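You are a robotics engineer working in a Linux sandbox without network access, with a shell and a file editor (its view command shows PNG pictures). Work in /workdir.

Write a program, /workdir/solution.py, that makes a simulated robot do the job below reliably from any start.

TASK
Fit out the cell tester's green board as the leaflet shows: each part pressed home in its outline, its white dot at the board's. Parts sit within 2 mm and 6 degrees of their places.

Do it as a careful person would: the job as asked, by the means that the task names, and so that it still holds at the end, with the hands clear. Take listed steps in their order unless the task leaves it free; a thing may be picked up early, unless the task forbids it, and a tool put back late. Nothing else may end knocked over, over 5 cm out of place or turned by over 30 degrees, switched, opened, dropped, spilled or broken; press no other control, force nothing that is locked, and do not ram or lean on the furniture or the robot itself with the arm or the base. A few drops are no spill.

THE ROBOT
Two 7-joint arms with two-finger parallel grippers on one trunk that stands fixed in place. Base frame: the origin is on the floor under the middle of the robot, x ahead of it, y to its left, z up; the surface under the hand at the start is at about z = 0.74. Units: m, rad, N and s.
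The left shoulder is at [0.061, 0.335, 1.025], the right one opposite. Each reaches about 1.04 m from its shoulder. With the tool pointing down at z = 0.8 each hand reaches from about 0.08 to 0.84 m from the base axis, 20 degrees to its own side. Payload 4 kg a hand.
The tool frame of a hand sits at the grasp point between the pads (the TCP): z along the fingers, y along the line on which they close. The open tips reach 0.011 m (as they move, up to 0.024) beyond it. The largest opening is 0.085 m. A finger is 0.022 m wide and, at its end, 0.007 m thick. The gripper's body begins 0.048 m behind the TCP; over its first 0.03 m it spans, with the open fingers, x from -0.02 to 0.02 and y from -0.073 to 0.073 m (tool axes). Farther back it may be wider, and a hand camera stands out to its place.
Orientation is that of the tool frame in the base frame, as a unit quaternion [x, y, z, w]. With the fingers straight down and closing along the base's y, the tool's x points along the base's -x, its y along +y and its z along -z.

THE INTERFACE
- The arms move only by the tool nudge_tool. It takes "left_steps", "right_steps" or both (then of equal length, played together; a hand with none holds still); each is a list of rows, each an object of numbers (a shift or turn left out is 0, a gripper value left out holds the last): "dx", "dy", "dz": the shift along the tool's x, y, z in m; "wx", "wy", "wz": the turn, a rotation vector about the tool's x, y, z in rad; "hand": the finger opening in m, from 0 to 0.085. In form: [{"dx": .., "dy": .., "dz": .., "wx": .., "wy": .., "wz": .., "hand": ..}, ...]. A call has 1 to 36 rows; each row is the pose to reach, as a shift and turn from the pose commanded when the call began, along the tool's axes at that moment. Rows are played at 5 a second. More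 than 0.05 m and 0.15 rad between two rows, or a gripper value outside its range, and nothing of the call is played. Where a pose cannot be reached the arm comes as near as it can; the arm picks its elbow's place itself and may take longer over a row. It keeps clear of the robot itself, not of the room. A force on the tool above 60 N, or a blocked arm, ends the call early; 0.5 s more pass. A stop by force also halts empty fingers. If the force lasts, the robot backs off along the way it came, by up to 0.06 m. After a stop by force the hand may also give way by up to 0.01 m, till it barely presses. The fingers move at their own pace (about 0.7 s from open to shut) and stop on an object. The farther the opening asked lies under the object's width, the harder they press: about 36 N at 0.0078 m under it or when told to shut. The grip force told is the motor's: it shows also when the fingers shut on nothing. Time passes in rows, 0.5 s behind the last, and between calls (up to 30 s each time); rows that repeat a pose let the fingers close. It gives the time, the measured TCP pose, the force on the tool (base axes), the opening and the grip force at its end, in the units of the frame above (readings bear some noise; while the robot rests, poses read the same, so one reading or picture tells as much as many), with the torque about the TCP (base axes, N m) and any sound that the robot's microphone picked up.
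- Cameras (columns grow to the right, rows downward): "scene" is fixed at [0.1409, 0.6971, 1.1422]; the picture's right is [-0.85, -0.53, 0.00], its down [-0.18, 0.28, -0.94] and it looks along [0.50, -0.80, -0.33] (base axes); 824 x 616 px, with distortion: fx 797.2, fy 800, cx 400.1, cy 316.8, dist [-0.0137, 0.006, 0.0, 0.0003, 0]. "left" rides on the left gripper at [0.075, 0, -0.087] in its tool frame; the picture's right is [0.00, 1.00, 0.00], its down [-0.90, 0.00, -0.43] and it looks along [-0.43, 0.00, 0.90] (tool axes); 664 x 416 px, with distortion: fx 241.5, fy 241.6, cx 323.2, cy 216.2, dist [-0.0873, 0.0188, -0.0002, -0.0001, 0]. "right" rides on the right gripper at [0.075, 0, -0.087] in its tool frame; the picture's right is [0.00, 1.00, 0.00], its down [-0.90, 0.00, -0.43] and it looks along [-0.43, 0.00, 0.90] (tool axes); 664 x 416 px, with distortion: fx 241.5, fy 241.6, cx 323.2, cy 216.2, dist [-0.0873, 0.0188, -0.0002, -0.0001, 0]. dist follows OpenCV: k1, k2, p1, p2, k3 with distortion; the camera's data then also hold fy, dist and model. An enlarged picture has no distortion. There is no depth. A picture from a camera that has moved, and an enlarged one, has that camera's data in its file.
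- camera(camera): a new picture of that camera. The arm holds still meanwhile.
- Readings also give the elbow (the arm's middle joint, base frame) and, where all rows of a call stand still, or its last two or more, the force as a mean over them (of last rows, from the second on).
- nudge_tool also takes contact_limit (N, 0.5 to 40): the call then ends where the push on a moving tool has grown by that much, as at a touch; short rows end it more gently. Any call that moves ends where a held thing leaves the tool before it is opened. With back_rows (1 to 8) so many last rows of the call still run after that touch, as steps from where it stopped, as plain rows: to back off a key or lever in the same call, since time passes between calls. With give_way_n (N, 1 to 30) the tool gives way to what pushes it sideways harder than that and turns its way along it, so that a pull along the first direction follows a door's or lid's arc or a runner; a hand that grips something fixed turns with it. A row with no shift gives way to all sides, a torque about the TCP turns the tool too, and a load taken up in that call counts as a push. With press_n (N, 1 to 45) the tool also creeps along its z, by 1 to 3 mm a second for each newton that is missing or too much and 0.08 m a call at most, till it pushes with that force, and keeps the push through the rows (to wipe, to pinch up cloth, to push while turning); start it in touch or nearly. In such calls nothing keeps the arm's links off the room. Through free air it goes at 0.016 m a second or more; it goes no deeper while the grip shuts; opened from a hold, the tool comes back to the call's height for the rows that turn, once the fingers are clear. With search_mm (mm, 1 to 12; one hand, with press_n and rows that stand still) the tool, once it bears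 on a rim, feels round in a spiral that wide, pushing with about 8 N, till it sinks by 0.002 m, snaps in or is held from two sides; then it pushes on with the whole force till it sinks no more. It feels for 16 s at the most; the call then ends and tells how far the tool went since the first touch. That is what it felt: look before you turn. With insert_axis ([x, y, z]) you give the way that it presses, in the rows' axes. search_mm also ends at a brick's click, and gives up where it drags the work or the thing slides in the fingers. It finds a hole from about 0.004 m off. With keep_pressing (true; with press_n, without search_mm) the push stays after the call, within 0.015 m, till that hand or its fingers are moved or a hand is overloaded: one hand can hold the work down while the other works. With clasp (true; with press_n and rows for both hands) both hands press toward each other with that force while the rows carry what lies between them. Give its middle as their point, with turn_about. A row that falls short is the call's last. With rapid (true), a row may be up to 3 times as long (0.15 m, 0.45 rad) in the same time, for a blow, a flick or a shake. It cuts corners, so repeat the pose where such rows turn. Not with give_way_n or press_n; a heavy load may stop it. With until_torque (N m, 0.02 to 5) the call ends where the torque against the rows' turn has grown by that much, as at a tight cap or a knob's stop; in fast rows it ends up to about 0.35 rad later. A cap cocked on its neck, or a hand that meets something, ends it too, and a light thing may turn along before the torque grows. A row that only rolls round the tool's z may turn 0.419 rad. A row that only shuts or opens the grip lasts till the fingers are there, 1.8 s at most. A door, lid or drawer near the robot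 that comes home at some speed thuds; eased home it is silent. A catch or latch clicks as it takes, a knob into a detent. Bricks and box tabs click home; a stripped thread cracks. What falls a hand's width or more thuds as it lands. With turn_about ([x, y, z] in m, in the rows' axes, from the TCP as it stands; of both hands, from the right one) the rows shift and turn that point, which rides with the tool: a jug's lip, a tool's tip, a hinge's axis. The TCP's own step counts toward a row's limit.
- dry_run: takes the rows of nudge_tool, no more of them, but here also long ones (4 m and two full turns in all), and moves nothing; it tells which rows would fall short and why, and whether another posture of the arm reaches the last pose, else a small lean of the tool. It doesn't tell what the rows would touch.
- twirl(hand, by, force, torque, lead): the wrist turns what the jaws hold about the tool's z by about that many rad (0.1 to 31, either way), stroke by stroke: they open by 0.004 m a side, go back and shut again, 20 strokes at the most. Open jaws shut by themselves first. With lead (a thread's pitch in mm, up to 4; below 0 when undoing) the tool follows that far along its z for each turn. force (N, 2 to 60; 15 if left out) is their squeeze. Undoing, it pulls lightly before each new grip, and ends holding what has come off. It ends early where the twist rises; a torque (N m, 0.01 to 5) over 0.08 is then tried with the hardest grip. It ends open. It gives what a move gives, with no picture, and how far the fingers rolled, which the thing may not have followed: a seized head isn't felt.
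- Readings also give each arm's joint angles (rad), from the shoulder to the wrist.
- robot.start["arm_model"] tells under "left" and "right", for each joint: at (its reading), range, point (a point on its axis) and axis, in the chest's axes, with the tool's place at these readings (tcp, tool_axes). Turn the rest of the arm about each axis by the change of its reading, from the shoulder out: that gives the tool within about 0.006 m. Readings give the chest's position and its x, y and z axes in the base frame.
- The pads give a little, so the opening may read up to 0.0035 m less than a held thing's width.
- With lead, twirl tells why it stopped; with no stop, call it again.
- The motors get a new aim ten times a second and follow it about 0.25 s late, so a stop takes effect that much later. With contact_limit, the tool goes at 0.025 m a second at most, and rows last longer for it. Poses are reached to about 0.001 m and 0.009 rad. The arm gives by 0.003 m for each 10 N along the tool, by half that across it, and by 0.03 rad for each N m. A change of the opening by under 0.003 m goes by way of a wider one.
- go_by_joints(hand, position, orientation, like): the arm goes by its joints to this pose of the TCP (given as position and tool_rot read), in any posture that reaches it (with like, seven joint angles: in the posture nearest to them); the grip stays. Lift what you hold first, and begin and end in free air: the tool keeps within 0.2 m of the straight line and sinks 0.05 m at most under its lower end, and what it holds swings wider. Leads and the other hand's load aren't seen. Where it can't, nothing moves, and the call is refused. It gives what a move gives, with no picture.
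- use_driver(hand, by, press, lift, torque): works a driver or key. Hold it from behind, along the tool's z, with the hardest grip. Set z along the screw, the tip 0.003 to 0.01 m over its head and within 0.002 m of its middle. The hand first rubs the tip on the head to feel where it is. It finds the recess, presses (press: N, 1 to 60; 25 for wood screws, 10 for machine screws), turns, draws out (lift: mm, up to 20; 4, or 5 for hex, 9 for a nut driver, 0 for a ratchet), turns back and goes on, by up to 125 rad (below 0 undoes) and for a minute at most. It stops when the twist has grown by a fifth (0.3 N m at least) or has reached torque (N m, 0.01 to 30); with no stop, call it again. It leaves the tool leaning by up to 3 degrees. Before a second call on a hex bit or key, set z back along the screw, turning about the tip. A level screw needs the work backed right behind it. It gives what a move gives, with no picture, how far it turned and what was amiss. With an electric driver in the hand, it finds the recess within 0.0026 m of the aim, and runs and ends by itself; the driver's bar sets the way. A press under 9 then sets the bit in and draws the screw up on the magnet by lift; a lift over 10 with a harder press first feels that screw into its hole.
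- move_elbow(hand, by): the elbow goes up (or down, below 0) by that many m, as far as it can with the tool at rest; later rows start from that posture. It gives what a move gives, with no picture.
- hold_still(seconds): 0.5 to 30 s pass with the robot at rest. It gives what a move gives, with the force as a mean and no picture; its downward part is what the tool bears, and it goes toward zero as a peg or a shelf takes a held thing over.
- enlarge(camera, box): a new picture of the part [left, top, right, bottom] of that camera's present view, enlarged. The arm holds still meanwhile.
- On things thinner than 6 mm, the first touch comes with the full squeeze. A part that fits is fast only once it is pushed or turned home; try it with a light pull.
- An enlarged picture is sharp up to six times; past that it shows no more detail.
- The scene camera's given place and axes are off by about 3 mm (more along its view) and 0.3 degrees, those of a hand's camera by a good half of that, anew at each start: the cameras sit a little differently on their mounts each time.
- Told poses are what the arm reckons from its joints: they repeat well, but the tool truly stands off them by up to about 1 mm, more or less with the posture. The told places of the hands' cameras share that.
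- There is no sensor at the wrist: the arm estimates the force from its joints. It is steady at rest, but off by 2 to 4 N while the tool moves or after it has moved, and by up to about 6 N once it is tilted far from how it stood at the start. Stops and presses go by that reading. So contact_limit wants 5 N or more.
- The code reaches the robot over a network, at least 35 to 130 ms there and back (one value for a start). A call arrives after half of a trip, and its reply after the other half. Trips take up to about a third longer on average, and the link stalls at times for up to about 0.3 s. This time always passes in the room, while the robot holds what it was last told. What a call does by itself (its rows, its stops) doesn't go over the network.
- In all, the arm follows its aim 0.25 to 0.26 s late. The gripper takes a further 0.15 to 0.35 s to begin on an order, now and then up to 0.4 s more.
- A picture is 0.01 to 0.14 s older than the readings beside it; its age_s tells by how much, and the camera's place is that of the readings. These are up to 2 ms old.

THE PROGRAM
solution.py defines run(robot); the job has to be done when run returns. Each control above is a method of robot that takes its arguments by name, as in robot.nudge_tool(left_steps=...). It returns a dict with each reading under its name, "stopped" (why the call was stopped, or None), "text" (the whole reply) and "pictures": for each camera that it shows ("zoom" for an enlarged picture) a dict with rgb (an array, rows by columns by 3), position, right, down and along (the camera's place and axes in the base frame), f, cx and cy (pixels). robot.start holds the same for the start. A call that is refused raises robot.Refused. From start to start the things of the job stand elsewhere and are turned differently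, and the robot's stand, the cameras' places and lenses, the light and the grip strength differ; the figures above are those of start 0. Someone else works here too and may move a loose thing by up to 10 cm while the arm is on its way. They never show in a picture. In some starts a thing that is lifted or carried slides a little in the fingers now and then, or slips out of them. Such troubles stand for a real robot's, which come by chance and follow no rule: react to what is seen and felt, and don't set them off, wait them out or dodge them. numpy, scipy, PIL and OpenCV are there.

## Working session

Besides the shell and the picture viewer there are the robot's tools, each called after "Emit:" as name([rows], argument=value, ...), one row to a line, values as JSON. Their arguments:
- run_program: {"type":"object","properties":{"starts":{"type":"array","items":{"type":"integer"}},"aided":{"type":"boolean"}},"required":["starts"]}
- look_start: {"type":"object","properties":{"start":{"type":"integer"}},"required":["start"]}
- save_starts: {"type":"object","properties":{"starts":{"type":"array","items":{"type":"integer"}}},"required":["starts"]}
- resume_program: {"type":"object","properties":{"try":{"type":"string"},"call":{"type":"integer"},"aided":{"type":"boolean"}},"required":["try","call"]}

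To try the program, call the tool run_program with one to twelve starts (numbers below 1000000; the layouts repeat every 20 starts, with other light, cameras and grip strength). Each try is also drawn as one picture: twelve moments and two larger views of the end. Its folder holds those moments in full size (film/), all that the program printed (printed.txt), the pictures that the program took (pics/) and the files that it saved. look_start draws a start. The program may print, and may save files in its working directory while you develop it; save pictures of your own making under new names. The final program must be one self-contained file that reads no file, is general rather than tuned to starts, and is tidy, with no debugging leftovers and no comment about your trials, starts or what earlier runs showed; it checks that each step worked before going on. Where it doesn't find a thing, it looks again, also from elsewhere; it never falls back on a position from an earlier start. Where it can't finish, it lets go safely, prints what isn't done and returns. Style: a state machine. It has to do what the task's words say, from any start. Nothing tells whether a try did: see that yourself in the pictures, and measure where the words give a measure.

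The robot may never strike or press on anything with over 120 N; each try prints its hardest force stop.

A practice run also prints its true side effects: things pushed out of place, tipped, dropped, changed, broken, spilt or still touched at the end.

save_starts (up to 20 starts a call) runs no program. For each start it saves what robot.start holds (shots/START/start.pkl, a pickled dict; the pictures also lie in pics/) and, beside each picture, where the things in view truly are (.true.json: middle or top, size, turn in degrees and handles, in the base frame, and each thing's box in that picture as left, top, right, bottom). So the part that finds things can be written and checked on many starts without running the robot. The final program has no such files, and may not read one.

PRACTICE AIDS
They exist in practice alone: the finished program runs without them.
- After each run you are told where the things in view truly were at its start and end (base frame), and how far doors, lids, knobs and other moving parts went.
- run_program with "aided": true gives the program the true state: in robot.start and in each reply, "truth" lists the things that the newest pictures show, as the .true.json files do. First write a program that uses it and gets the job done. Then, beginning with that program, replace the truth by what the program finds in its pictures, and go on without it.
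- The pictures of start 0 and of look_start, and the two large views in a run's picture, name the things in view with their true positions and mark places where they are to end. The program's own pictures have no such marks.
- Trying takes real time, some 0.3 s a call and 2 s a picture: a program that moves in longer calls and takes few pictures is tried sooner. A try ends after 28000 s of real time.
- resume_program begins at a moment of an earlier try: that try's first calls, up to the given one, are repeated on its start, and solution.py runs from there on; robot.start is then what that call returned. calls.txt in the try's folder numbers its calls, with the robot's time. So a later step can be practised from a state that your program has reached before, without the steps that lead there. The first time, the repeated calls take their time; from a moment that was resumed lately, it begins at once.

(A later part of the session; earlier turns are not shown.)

Emit:
run_program(starts=[0,1,5,11,14,17], aided=true)

```text
start 0: the program ran to its end; ended at 1565 s after 1019 calls; force stops 0; side effects: none; picture: runs/014_start0/film.png
truly, at the start (base frame, m): processor module middle [0.499, 0.014, 0.747], turned 107.0 degrees; relay middle [0.569, 0.118, 0.757], turned -147.0 degrees; charger card middle [0.718, 0.11, 0.763], turned -92.0 degrees; charger card middle [0.665, 0.25, 0.763], turned -92.0 degrees; terminal plug middle [0.543, -0.129, 0.746], turned -38.0 degrees; fuse middle [0.64, 0.345, 0.743], turned 25.0 degrees; buzzer middle [0.557, -0.018, 0.748], turned 26.0 degrees; display module middle [0.7, -0.326, 0.752], turned 108.0 degrees; radio module middle [0.578, -0.197, 0.746], turned 25.0 degrees; relay middle [0.738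, -0.473, 0.748], turned -176.0 degrees; charger card middle [0.66, -0.274, 0.763], turned -90.0 degrees; charger card middle [0.66, -0.348, 0.763], turned -90.0 degrees; terminal plug middle [0.594, -0.388, 0.756], turned -129.0 degrees; knurled knob middle [0.635, -0.504, 0.748], turned 164.0 degrees; first module board middle [0.663, 0.184, 0.747], turned -92.0 degrees; second module board middle [0.66, -0.34, 0.747], turned -90.0 degrees
truly, at the end (base frame, m): processor module middle [0.691, -0.008, 0.771], turned -90.0 degrees; relay middle [0.743, -0.13, 0.775], turned -89.0 degrees; charger card middle [0.744, -0.018, 0.778], turned -89.0 degrees; charger card middle [0.743, 0.02, 0.778], turned 91.0 degrees; terminal plug middle [0.643, 0.017, 0.774], turned -90.0 degrees; fuse middle [0.645, -0.067, 0.774], turned 91.0 degrees; buzzer middle [0.66, -0.102, 0.769], turned -85.0 degrees; display module middle [0.693, -0.136, 0.771], turned -89.0 degrees; radio module middle [0.692, -0.07, 0.771], turned -89.0 degrees; relay middle [0.744, -0.164, 0.775], turned -89.0 degrees; charger card middle [0.744, -0.056, 0.778], turned 91.0 degrees; charger card middle [0.745, -0.094, 0.778], turned 91.0 degrees; terminal plug middle [0.644, -0.023, 0.775], turned -89.0 degrees; knurled knob middle [0.646, -0.155, 0.778], turned 155.0 degrees; second module board middle [0.66, -0.34, 0.747], turned -90.0 degrees
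Trouble: there is no place to look from
Trouble: there is no place to look from
Trouble: there is no place to look from
Trouble: there is no place to look from
Trouble: there is no place to look from
Trouble: there is no place to look from
Trouble: there is no place to look from
Trouble: there is no place to look from
Trouble: there is no place to look from
Trouble: there is no place to look from
Trouble: there is no place to look from
Trouble: there is no place to look from
Trouble: there is no place to look from
Trouble: there is no place to look from
Trouble: there is no place to look from
Trouble: there is no place to look from
Trouble: there is no place to look from
Trouble: there is no place to look from
Trouble: there is no place to look from
Trouble: there is no place to look from
Trouble: the buzzer takes too many tries
Not fitted: buzzer
done 13 t 1565.3

start 1: the program did not end by itself; ended at 105 s after 65 calls; force stops 0; side effects: none; picture: runs/014_start1/film.png
truly, at the start (base frame, m): processor module middle [0.496, 0.248, 0.749], turned -161.0 degrees; relay middle [0.791, 0.368, 0.751], turned -31.0 degrees; charger card middle [0.668, 0.228, 0.763], turned -90.0 degrees; charger card middle [0.61, 0.366, 0.763], turned -90.0 degrees; terminal plug middle [0.477, 0.363, 0.746], turned -34.0 degrees; fuse middle [0.493, 0.117, 0.743], turned 20.0 degrees; buzzer middle [0.538, 0.171, 0.747], turned 175.0 degrees; display module middle [0.523, -0.201, 0.752], turned 123.0 degrees; radio module middle [0.711, -0.249, 0.75], turned 168.0 degrees; relay middle [0.588, -0.113, 0.751], turned -2.0 degrees; charger card middle [0.61, -0.174, 0.763], turned -90.0 degrees; charger card middle [0.61, -0.248, 0.763], turned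 -90.0 degrees; terminal plug middle [0.617, -0.385, 0.746], turned 114.0 degrees; knurled knob middle [0.572, -0.349, 0.754], turned 33.0 degrees; second module board middle [0.61, -0.24, 0.747], turned -90.0 degrees; first module board middle [0.61, 0.3, 0.747], turned -90.0 degrees
truly, at the end (base frame, m): processor module middle [0.496, 0.248, 0.749], turned -161.0 degrees; relay middle [0.791, 0.368, 0.751], turned -31.0 degrees; charger card middle [0.668, 0.228, 0.763], turned -90.0 degrees; charger card middle [0.61, 0.366, 0.763], turned -90.0 degrees; terminal plug middle [0.477, 0.363, 0.746], turned -34.0 degrees; fuse middle [0.493, 0.117, 0.743], turned 20.0 degrees; buzzer middle [0.538, 0.171, 0.747], turned 175.0 degrees; display module middle [0.523, -0.201, 0.752], turned 123.0 degrees; radio module middle [0.711, -0.249, 0.75], turned 168.0 degrees; relay middle [0.588, -0.113, 0.751], turned -2.0 degrees; charger card middle [0.61, -0.174, 0.763], turned -90.0 degrees; charger card middle [0.61, -0.248, 0.763], turned -90.0 degrees; terminal plug middle [0.617, -0.385, 0.746], turned 114.0 degrees; knurled knob middle [0.572, -0.349, 0.754], turned 33.0 degrees; first module board middle [0.61, 0.3, 0.747], turned -90.0 degrees; second module board middle [0.61, -0.24, 0.747], turned -90.0 degrees

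start 5: the program did not end by itself; ended at 80 s after 47 calls; force stops 0; side effects: none; picture: runs/014_start5/film.png
truly, at the start (base frame, m): processor module middle [0.552, 0.172, 0.747], turned 74.0 degrees; relay middle [0.619, 0.05, 0.751], turned -158.0 degrees; charger card middle [0.778, 0.091, 0.763], turned -92.0 degrees; charger card middle [0.724, 0.231, 0.763], turned -92.0 degrees; terminal plug middle [0.688, 0.165, 0.752], turned -58.0 degrees; fuse middle [0.609, -0.032, 0.743], turned 132.0 degrees; buzzer middle [0.654, 0.02, 0.748], turned 12.0 degrees; display module middle [0.559, -0.285, 0.746], turned 27.0 degrees; radio module middle [0.861, -0.365, 0.746], turned 78.0 degrees; relay middle [0.574, -0.397, 0.751], turned 62.0 degrees; charger card middle [0.724, -0.329, 0.763], turned -92.0 degrees; charger card middle [0.722, -0.403, 0.763], turned -92.0 degrees; terminal plug middle [0.635, -0.093, 0.746], turned 13.0 degrees; knurled knob middle [0.718, -0.365, 0.754], turned -89.0 degrees; first module board middle [0.722, 0.165, 0.747], turned -92.0 degrees
truly, at the end (base frame, m): processor module middle [0.552, 0.172, 0.747], turned 74.0 degrees; relay middle [0.619, 0.05, 0.751], turned -158.0 degrees; charger card middle [0.778, 0.091, 0.763], turned -92.0 degrees; charger card middle [0.724, 0.231, 0.763], turned -92.0 degrees; terminal plug middle [0.688, 0.165, 0.752], turned -58.0 degrees; fuse middle [0.609, -0.032, 0.743], turned 132.0 degrees; buzzer middle [0.654, 0.02, 0.748], turned 12.0 degrees; display module middle [0.559, -0.285, 0.746], turned 27.0 degrees; radio module middle [0.861, -0.365, 0.746], turned 78.0 degrees; relay middle [0.574, -0.397, 0.751], turned 62.0 degrees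; charger card middle [0.724, -0.329, 0.763], turned -92.0 degrees; charger card middle [0.722, -0.403, 0.763], turned -92.0 degrees; terminal plug middle [0.635, -0.093, 0.746], turned 13.0 degrees; knurled knob middle [0.718, -0.365, 0.754], turned -89.0 degrees; second module board middle [0.722, -0.395, 0.747], turned -92.0 degrees; first module board middle [0.722, 0.165, 0.747], turned -92.0 degrees

start 11: the program ran to its end; ended at 1679 s after 1127 calls; force stops 0; side effects: none; picture: runs/014_start11/film.png
truly, at the start (base frame, m): processor module middle [0.46, 0.22, 0.752], turned -156.0 degrees; relay middle [0.439, 0.322, 0.751], turned 112.0 degrees; charger card middle [0.618, 0.128, 0.763], turned -90.0 degrees; charger card middle [0.56, 0.266, 0.763], turned -90.0 degrees; terminal plug middle [0.445, -0.075, 0.746], turned -24.0 degrees; fuse middle [0.633, 0.089, 0.748], turned -55.0 degrees; buzzer middle [0.652, 0.316, 0.748], turned 115.0 degrees; display module middle [0.513, -0.423, 0.752], turned 48.0 degrees; radio module middle [0.407, -0.212, 0.746], turned 57.0 degrees; relay middle [0.736, -0.277, 0.751], turned 172.0 degrees; charger card middle [0.576, -0.264, 0.763], turned -89.0 degrees; charger card middle [0.577, -0.338, 0.763], turned -89.0 degrees; terminal plug middle [0.543, -0.211, 0.747], turned -164.0 degrees; knurled knob middle [0.459, -0.121, 0.748], turned -175.0 degrees; first module board middle [0.56, 0.2, 0.747], turned -90.0 degrees; green main board middle [0.6, -0.07, 0.759], turned -90.0 degrees
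truly, at the end (base frame, m): processor module middle [0.594, -0.008, 0.772], turned -90.0 degrees; relay middle [0.644, -0.13, 0.775], turned -89.0 degrees; charger card middle [0.646, -0.018, 0.778], turned 90.0 degrees; charger card middle [0.646, 0.02, 0.778], turned -90.0 degrees; terminal plug middle [0.546, 0.018, 0.775], turned -91.0 degrees; fuse middle [0.546, -0.066, 0.774], turned 90.0 degrees; buzzer middle [0.568, -0.112, 0.769], turned -97.0 degrees; radio module middle [0.594, -0.07, 0.771], turned -90.0 degrees; relay middle [0.644, -0.164, 0.775], turned -91.0 degrees; charger card middle [0.646, -0.056, 0.778], turned 90.0 degrees; charger card middle [0.646, -0.094, 0.778], turned -90.0 degrees; terminal plug middle [0.546, -0.022, 0.775], turned -91.0 degrees; knurled knob middle [0.546, -0.154, 0.778], turned -132.0 degrees; second module board middle [0.577, -0.33, 0.747], turned -89.0 degrees; yellow lead middle [0.677, -0.532, 0.742]; black lead middle [0.677, -0.632, 0.742]
Trouble: there is no place to look from
Trouble: there is no place to look from
Trouble: there is no place to look from
Trouble: there is no place to look from
Trouble: there is no place to look from
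Trouble: there is no place to look from
Trouble: there is no place to look from
Trouble: there is no place to look from
Trouble: there is no place to look from
Trouble: there is no place to look from
Trouble: there is no place to look from
Trouble: there is no place to look from
Trouble: there is no place to look from
Trouble: there is no place to look from
Trouble: there is no place to look from
Trouble: there is no place to look from
Trouble: there is no place to look from
Trouble: there is no place to look from
Trouble: there is no place to look from
Trouble: there is no place to look from
Trouble: there is no place to look from
Trouble: the buzzer takes too many tries
Not fitted: buzzer
done 13 t 1678.7

start 14: the program ran to its end; ended at 1457 s after 951 calls; force stops 0; side effects: none; picture: runs/014_start14/film.png
truly, at the start (base frame, m): processor module middle [0.736, 0.414, 0.747], turned -139.0 degrees; relay middle [0.5, 0.007, 0.751], turned 18.0 degrees; charger card middle [0.668, 0.228, 0.763], turned -90.0 degrees; charger card middle [0.61, 0.366, 0.763], turned -90.0 degrees; terminal plug middle [0.71, 0.236, 0.751], turned 5.0 degrees; fuse middle [0.596, 0.441, 0.743], turned -138.0 degrees; buzzer middle [0.462, -0.04, 0.748], turned 120.0 degrees; display module middle [0.573, -0.418, 0.746], turned 82.0 degrees; radio module middle [0.518, -0.042, 0.746], turned -164.0 degrees; relay middle [0.785, -0.037, 0.751], turned -127.0 degrees; charger card middle [0.61, -0.174, 0.763], turned -90.0 degrees; charger card middle [0.61, -0.248, 0.763], turned -90.0 degrees; terminal plug middle [0.761, -0.208, 0.746], turned -66.0 degrees; knurled knob middle [0.6, -0.317, 0.754], turned -152.0 degrees; second module board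 middle [0.61, -0.24, 0.747], turned -90.0 degrees; green main board middle [0.65, 0.03, 0.759], turned -90.0 degrees
truly, at the end (base frame, m): processor module middle [0.642, 0.092, 0.771], turned -90.0 degrees; relay middle [0.693, -0.03, 0.775], turned -90.0 degrees; charger card middle [0.694, 0.082, 0.778], turned -90.0 degrees; charger card middle [0.694, 0.12, 0.778], turned -89.0 degrees; terminal plug middle [0.594, 0.118, 0.775], turned -90.0 degrees; fuse middle [0.595, 0.034, 0.774], turned -89.0 degrees; buzzer middle [0.595, -0.01, 0.772], turned 96.0 degrees; display module middle [0.643, -0.036, 0.77], turned -90.0 degrees; radio module middle [0.642, 0.03, 0.77], turned -90.0 degrees; relay middle [0.693, -0.064, 0.775], turned -89.0 degrees; charger card middle [0.694, 0.044, 0.778], turned 90.0 degrees; charger card middle [0.695, 0.006, 0.778], turned 90.0 degrees; terminal plug middle [0.594, 0.077, 0.775], turned -89.0 degrees; knurled knob middle [0.595, -0.054, 0.778], turned -27.0 degrees; first module board middle [0.613, 0.298, 0.747], turned -89.0 degrees; black lead middle [0.727, -0.532, 0.742]
All parts are fitted.
done 14 t 1457.4

start 17: the program ran to its end; ended at 1925 s after 1298 calls; force stops 0; side effects: none; picture: runs/014_start17/film.png
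truly, at the start (base frame, m): processor module middle [0.57, 0.302, 0.753], turned 101.0 degrees; relay middle [0.492, -0.131, 0.751], turned -167.0 degrees; charger card middle [0.668, 0.128, 0.763], turned -90.0 degrees; charger card middle [0.61, 0.266, 0.763], turned -90.0 degrees; terminal plug middle [0.585, 0.166, 0.752], turned -4.0 degrees; fuse middle [0.71, 0.099, 0.746], turned 177.0 degrees; buzzer middle [0.594, 0.357, 0.748], turned 134.0 degrees; display module middle [0.453, -0.237, 0.746], turned -135.0 degrees; radio module middle [0.755, -0.265, 0.746], turned -163.0 degrees; relay middle [0.814, -0.336, 0.751], turned 111.0 degrees; charger card middle [0.61, -0.274, 0.763], turned -90.0 degrees; charger card middle [0.61, -0.348, 0.763], turned -90.0 degrees; terminal plug middle [0.641, -0.456, 0.751], turned -118.0 degrees; knurled knob middle [0.716, -0.357, 0.751], turned 55.0 degrees; green main board middle [0.65, -0.07, 0.759], turned -90.0 degrees; second module board middle [0.61, -0.34, 0.747], turned -90.0 degrees
truly, at the end (base frame, m): processor module middle [0.641, -0.007, 0.771], turned -89.0 degrees; relay middle [0.693, -0.128, 0.775], turned -89.0 degrees; charger card middle [0.694, -0.016, 0.778], turned -89.0 degrees; charger card middle [0.693, 0.021, 0.778], turned -89.0 degrees; terminal plug middle [0.593, 0.018, 0.774], turned -89.0 degrees; fuse middle [0.594, -0.066, 0.774], turned -88.0 degrees; buzzer middle [0.585, -0.117, 0.768], turned -61.0 degrees; display module middle [0.643, -0.135, 0.77], turned -89.0 degrees; radio module middle [0.642, -0.069, 0.771], turned -89.0 degrees; relay middle [0.694, -0.162, 0.776], turned -89.0 degrees; charger card middle [0.694, -0.054, 0.778], turned 91.0 degrees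; charger card middle [0.695, -0.092, 0.778], turned 91.0 degrees; terminal plug middle [0.594, -0.022, 0.774], turned -89.0 degrees; knurled knob middle [0.596, -0.154, 0.778], turned 147.0 degrees; second module board middle [0.61, -0.34, 0.747], turned -90.0 degrees
Trouble: there is no place to look from
Trouble: there is no place to look from
Trouble: there is no place to look from
Trouble: there is no place to look from
Trouble: there is no place to look from
Trouble: there is no place to look from
Trouble: there is no place to look from
Trouble: there is no place to look from
Trouble: there is no place to look from
Trouble: there is no place to look from
Trouble: there is no place to look from
Trouble: there is no place to look from
Trouble: there is no place to look from
Trouble: there is no place to look from
Trouble: there is no place to look from
Trouble: there is no place to look from
Trouble: there is no place to look from
Trouble: there is no place to look from
Trouble: there is no place to look from
Trouble: there is no place to look from
Trouble: the buzzer takes too many tries
Not fitted: buzzer
done 13 t 1925.4
```

```bash
cd /workdir; tail -4 runs/014_start1/log.txt runs/014_start5/log.txt | cut -c1-200; cat runs/014_start1/printed.txt; ls runs/014_start1; free -m; nproc; dmesg 2>/dev/null | tail -3; python3 dev/sum.py 014_start0 | cut -c1-330; python3 dev/sum.py 014_start14 | cut -c1-330
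```

```text
calls.txt
film
film.png
log.txt
pics
printed.txt
solution.py
               total        used        free      shared  buff/cache   available
Mem:            3984         361        3528          13         318        3622
Swap:              0           0           0
2
014_start0
processor0 0+327: SURVEY s.24 s.93 s.85 s.74 s.89 s.89 s.98 s.83 s.92 s.21 s.35 s.82 s.48 s.80 A rS1.0:x15 s.84 P I h.51 rS0.8:x15 AL h.80 E SPIRAL PR snap snap V 0.1
radio1 327+70: A rS0.1:x0 s.88 P I h.39 rS1.2:x0 AL h.89 E SPIRAL snap PR V 0.9
display2 396+101: A rR4.1:y0 s.88 P I h.70 rR4.0:y1 SD A rS0.1:x0 s.80 P I h.42 rS0.0:x1 AL h.83 E SPIRAL snap PR V 0.6
card3 497+64: A lS0.7:x15 s.78 P I h.67 lS0.4:x15 AL h.65 E PR snap snap V -0.8
card4 561+58: A lS3.1:x15 s.77 P I h.62 lS2.5:x15 AL h.79 E SPIRAL snap PR V -0.7
card5 619+70: A rS2.9:x15 s.77 P I h.59 rS3.4:x16 AL h.72 E SPIRAL snap PR V -0.7
card6 690+65: A rS3.2:x15 s.76 P I h.52 rS3.0:x15 AL h.72 E SPIRAL snap PR V -0.7
relay7 755+62: A rS0.9:y0 s.90 P I h.25 rS0.6:y0 AL h.73 h.73 E SPIRAL snap PR V 0.2
relay8 817+117: A rH9.0:x105>x30 s.89 P I h.66 rH9.1:x105>x30 H h.89 I h.94 lS5.6:x30 AL h.90 E SPIRAL snap PR V 0.3
plug9 934+120: A lH3.9:x75>x15 s.88 P I h.86 lH3.8:x75>x15 H h.87 I h.84 rS0.5:x15 AL h.85 E SPIRAL snap PR V -0.1
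plug10 1054+77: A rS0.1:y0 s.91 rS-0.7:y0 s.91 P I h.70 rS0.3:y1 AL h.84 h.86 E SPIRAL snap PR V 1.3
knob11 1131+79: A rS0.0:x0 s.81 P I h.51 rS0.0:x0 AL h.61 E PR snap snap V 0.3
buzzer12 1210+226: A rS0.2:y0 s.80 P I h.66(0.2,88)f rS1.2:x0 AL h.75(0.1,88)f I h.75 rS0.1:y0 AL h.71(0.0,112)f I h.70 rS0.8:x0 AL h.73 E SPIRAL PR NOSNAP V NONE SEARCH !there is no place to look from REC SEARCH !there is no place to look from REC SEARCH !there is no place to look from REC SEARCH !there is no place to look from
fuse13 1440+112: A lH9.9:x90>x0 s.86 P I h.47 lH6.3:x90>x0 H h.83 I h.66 rS0.9:x0 AL h.75(0.9,4)f h.78 E PR snap snap V -0.6 CHECK 0.4 1.0 1.1 -0.3 -0.5 -0.5 0.0 0.9 0.0 -0.2 1.0 -0.0 -0.0 FINISH
014_start14
processor0 0+276: SURVEY s.84 s.29 s.87 s.87 s.87 s.91 s.69 s.86 s.29 s.84 s.32 s.23 s.20 s.88 s.98 A lS3.0:x0 s.81 lR4.1:x0 s.82 P I h.81(1.6,0) lS6.0:x0 AL h.80 E SPIRAL snap PR V -0.3
radio1 276+70: A lS0.1:x0 s.84 P I h.46 lS0.0:x1 AL h.83 E PR snap snap V -0.3
display2 346+70: A rS0.3:x0 s.80 P I h.75 rS0.3:x1 AL h.79 E SPIRAL snap PR V 0.6
card3 416+70: A lS0.0:x0 s.70 P I h.68 lS0.0:x0 AL h.69 E PR snap snap V -0.6
card4 486+55: A lS2.7:x0 s.73 P I h.64 lS2.6:x1 AL h.66 E PR snap snap V -0.5
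card5 542+74: A rS2.7:x15 s.80 P I h.45 rS3.0:x15 AL h.70 E PR snap snap V -0.7
card6 616+71: A rS2.8:x15 s.81 P I h.69 rS2.4:x15 AL h.69 E PR snap snap V -0.8
relay7 687+68: A rS0.4:y0 s.81 P I h.79(1.3,2)f rS0.9:y2 AL h.82 E PR snap snap V 0.2
relay8 755+77: A rS2.2:y30 s.88 P I h.18 rS1.8:y30 AL h.84(2.0,1)f h.76 E SPIRAL snap PR V 0.3
plug9 832+160: A lS11.0:s0 SHOVE s.81 SEARCH s.79 A lH5.3:x90>x15 s.90 P I h.32(1.6,1)f lH5.5:x91>y0 H h.75 I h.81 rS0.1:y0 AL h.86 E SPIRAL snap PR V 0.8
plug10 992+120: A rH4.7:x105>x15 s.86 P I h.70(2.0,1)f rH7.5:x106>x15 H h.79 I h.87 lS1.4:x15 AL h.88 E SPIRAL snap PR V 0.4
knob11 1112+93: A rS0.0:y0 s.61 P I h.49f rS0.0:y1 AL h.56 E PR snap snap V 0.4
buzzer12 1204+92: A rS0.1:y0 s.85 P I h.40 rS0.1:y0 AL h.71(1.3,0)f E PR snap snap V 0.1
fuse13 1296+146: A lS9.1:x30 s.83 lH10.6:x75>x15 s.92 P I h.64 lH9.6:x75>x15 H h.81 I h.68 rS0.7:x15 AL h.78 E SPIRAL snap PR V 0.9 CHECK -0.4 -0.3 0.4 0.3 -1.1 0.1 -0.3 -0.3 -0.1 1.1 0.7 0.6 0.1 -0.2 FINISHtail: option used in invalid context -- 4
```

```bash
cd /workdir; grep -h -E "^ *[0-9.]+ #[0-9]+ (PRESS|PUSH)|profile" runs/014_start14/log.txt runs/014_start0/log.txt | sed -E 's/^ *[0-9.]+ #[0-9]+ +//' | tr '\n' ' ' | sed 's/PRESS/\nPRESS/g; s/PUSH/\nPUSH/g; s/profile//g' | cut -c1-190
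```

```text
PRESS processor0 
PRESS radio1  4.3/5 4.0/6 4.0/8 3.7/10 3.5/9 2.8/10 2.1/10 1.6/11 1.5/11 -1.4/9* xy [0.0 1.0] F [-2 1 10] 
PRESS display2 
PRESS card3  4.5/2 4.3/3 3.5/6 3.1/7 3.0/8 2.5/9 2.3/9 1.5/10 1.3/10 -0.8/8* xy [0.0 -0.2] F [-1 -2 8] 
PRESS card4  3.8/4 3.5/5 3.4/6 3.1/7 2.1/8 1.8/9 1.6/9 1.5/10 1.0/11 -1.7/9* xy [0.1 -0.5] F [-3 0 8] 
PRESS card5  4.6/1 4.3/3 3.7/4 2.9/5 2.7/5 2.4/6 2.0/8 1.9/8 1.3/10 -0.8/8* xy [-0.1 0.2] F [-1 -2 7] 
PRESS card6  4.1/4 4.0/4 3.6/6 3.0/6 2.7/7 2.2/7 2.0/7 1.6/8 -1.0/7* xy [0.1 0.4] F [-2 -2 7] 
PRESS relay7  4.5/4 4.3/5 4.0/6 4.0/6 3.3/7 3.1/8 2.5/9 2.1/10 2.0/10 -0.4/8* xy [-0.1 0.4] F [-3 -1 8] 
PRESS relay8 
PRESS plug9 
PRESS plug10 
PRESS knob11  3.2/-0 2.3/0 1.3/-0 0.6/-0 0.5/1 -0.4/3* xy [-0.1 0.1] F [-1 -2 3] 
PRESS buzzer12  2.3/-0 1.5/-1 0.8/1 0.6/1 -0.3/2* xy [-0.2 -0.2] F [-1 -1 2] 
PRESS fuse13 
PRESS processor0  2.2/1 2.2/3 2.2/5 2.2/6 2.2/7 2.1/9 2.1/10 2.1/11 1.4/12 0.5/12* xy [0.0 0.0] F [-3 -4 12] 
PRESS radio1 
PRESS display2 
PRESS card3  4.3/3 4.3/3 3.9/4 3.4/5 3.2/5 3.1/6 2.7/6 2.3/6 1.9/8 -0.7/7* xy [-0.1 -0.2] F [-3 2 7] 
PRESS card4 
PRESS card5 
PRESS card6 
PRESS relay7 
PRESS relay8 
PRESS plug9 
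PRESS plug10 
PRESS knob11  3.2/3 2.2/2 1.1/2 0.6/2 0.5/3 -0.6/5* xy [0.0 0.3] F [1 -1 3] 
PRESS buzzer12  0.6/1 0.6/3 0.5/5 0.5/6 0.5/8 0.5/9 0.5/11 0.5/12 0.5/14 0.5/16 0.5/17 0.5/19 0.5/20 0.5/22 0.4/23 0.4/25 0.4/26 xy [0.2 0.2] F [-7 -3 26] 
PRESS fuse13  4.1/5 3.9/5 3.7/6 3.2/7 2.7/7 2.3/9 2.1/9 1.7/10 -0.7/8* xy [-0.1 -0.3] F [-1 0 8] 
```

```bash
cd /workdir; ls; wc -l src/*; ls runs | tail -20; for s in 1 5; do echo == $s; ls -la runs/014_start$s; tail -n6 runs/014_start$s/log.txt | cut -c1-200; tail -n 5 runs/014_start$s/calls.txt | cut -c1-200; cat runs/014_start$s/printed.txt | tail -n 5| cut -c1-200; done; free -m; nproc
```

```text
dev
pics
runs
shots
solution.py
src
start0
v
    12 src/00_head.py
   147 src/10_geometry.py
   147 src/20_shape.py
   148 src/30_kit.py
   184 src/40_view.py
   193 src/45_search.py
   147 src/47_spot.py
   282 src/50_arm.py
   111 src/60_world.py
   306 src/70_plan.py
   114 src/75_pilot.py
   195 src/80_scout.py
   387 src/90_job.py
  2373 total
009_start18
009_start19
009_start8
009_start9
010_start0
010_start9
011_start4
011_start9
012_start0
012_start1
012_start9
013_start0
013_start1
013_start9
014_start0
014_start1
014_start11
014_start14
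014_start17
014_start5
== 1
total 1512
drwxr-xr-x  4 agent agent    4096 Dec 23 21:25 .
drwxr-xr-x 45 agent agent    4096 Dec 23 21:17 ..
-rw-r--r--  1 agent agent    1254 Jan  1  1970 calls.txt
drwxr-xr-x  2 agent agent    4096 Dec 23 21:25 film
-rw-r--r--  1 agent agent 1390705 Jan  1  1970 film.png
-rw-r--r--  1 agent agent     652 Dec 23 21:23 log.txt
drwxr-xr-x  2 agent agent    4096 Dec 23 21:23 pics
-rw-r--r--  1 agent agent       0 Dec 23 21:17 printed.txt
-rw-r--r--  1 agent agent  127248 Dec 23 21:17 solution.py
  71.0 #41     v14 sight fuse ev 91 e 0.30 c 0.94 at [842.1 -408.4 753.6] tilt 86 0.9s
  75.6 #45     v15 sight plug ev 235 e 0.92 c 1.00 at [616.9 -385.1 745.7] tilt 90 41.2s
  79.7 #49     v16 sight knob ev 157 e 0.89 c 1.00 at [572.1 -348.6 754.7] tilt 0 0.9s
  86.5 #53     v17 sight radio ev 455 e 0.91 c 0.99 at [710.4 -248.3 750.0] tilt 27 1.4s
  92.7 #57     v18 sight display ev 717 e 0.84 c 0.90 at [522.9 -200.3 752.2] tilt 2 1.8s
  99.2 #61     v19 sight relay ev 160 e 0.90 c 0.84 at [587.9 -113.6 742.4] tilt 5 1.0s
61 99.4 s enlarge
62 101.0 s dry_run
63 103.6 s nudge_tool
64 105.1 s hold_still
65 105.4 s enlarge
== 5
total 1380
drwxr-xr-x  4 agent agent    4096 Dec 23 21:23 .
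drwxr-xr-x 45 agent agent    4096 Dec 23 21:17 ..
-rw-r--r--  1 agent agent     899 Jan  1  1970 calls.txt
drwxr-xr-x  2 agent agent    4096 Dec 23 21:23 film
-rw-r--r--  1 agent agent 1254136 Jan  1  1970 film.png
-rw-r--r--  1 agent agent     210 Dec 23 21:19 log.txt
drwxr-xr-x  2 agent agent    4096 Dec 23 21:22 pics
-rw-r--r--  1 agent agent       0 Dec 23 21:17 printed.txt
-rw-r--r--  1 agent agent  127248 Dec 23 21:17 solution.py
   0.0 #0 SURVEY processor0
  36.5 #37     board [750.1 -120.0 762.2][-0.0 0.0 -90.0] trays 2 cal [np.True_, np.True_] 18s
  73.7 #42     v14 sight fuse ev 85 e 0.23 c 0.97 at [934.2 -557.7 747.7] tilt 74 0.9s
43 74.7 s dry_run
44 77.8 s nudge_tool
45 78.9 s hold_still
46 79.9 s hold_still
47 80.0 s enlarge
               total        used        free      shared  buff/cache   available
Mem:            3984         359        3537          13         311        3624
Swap:              0           0           0
2
```

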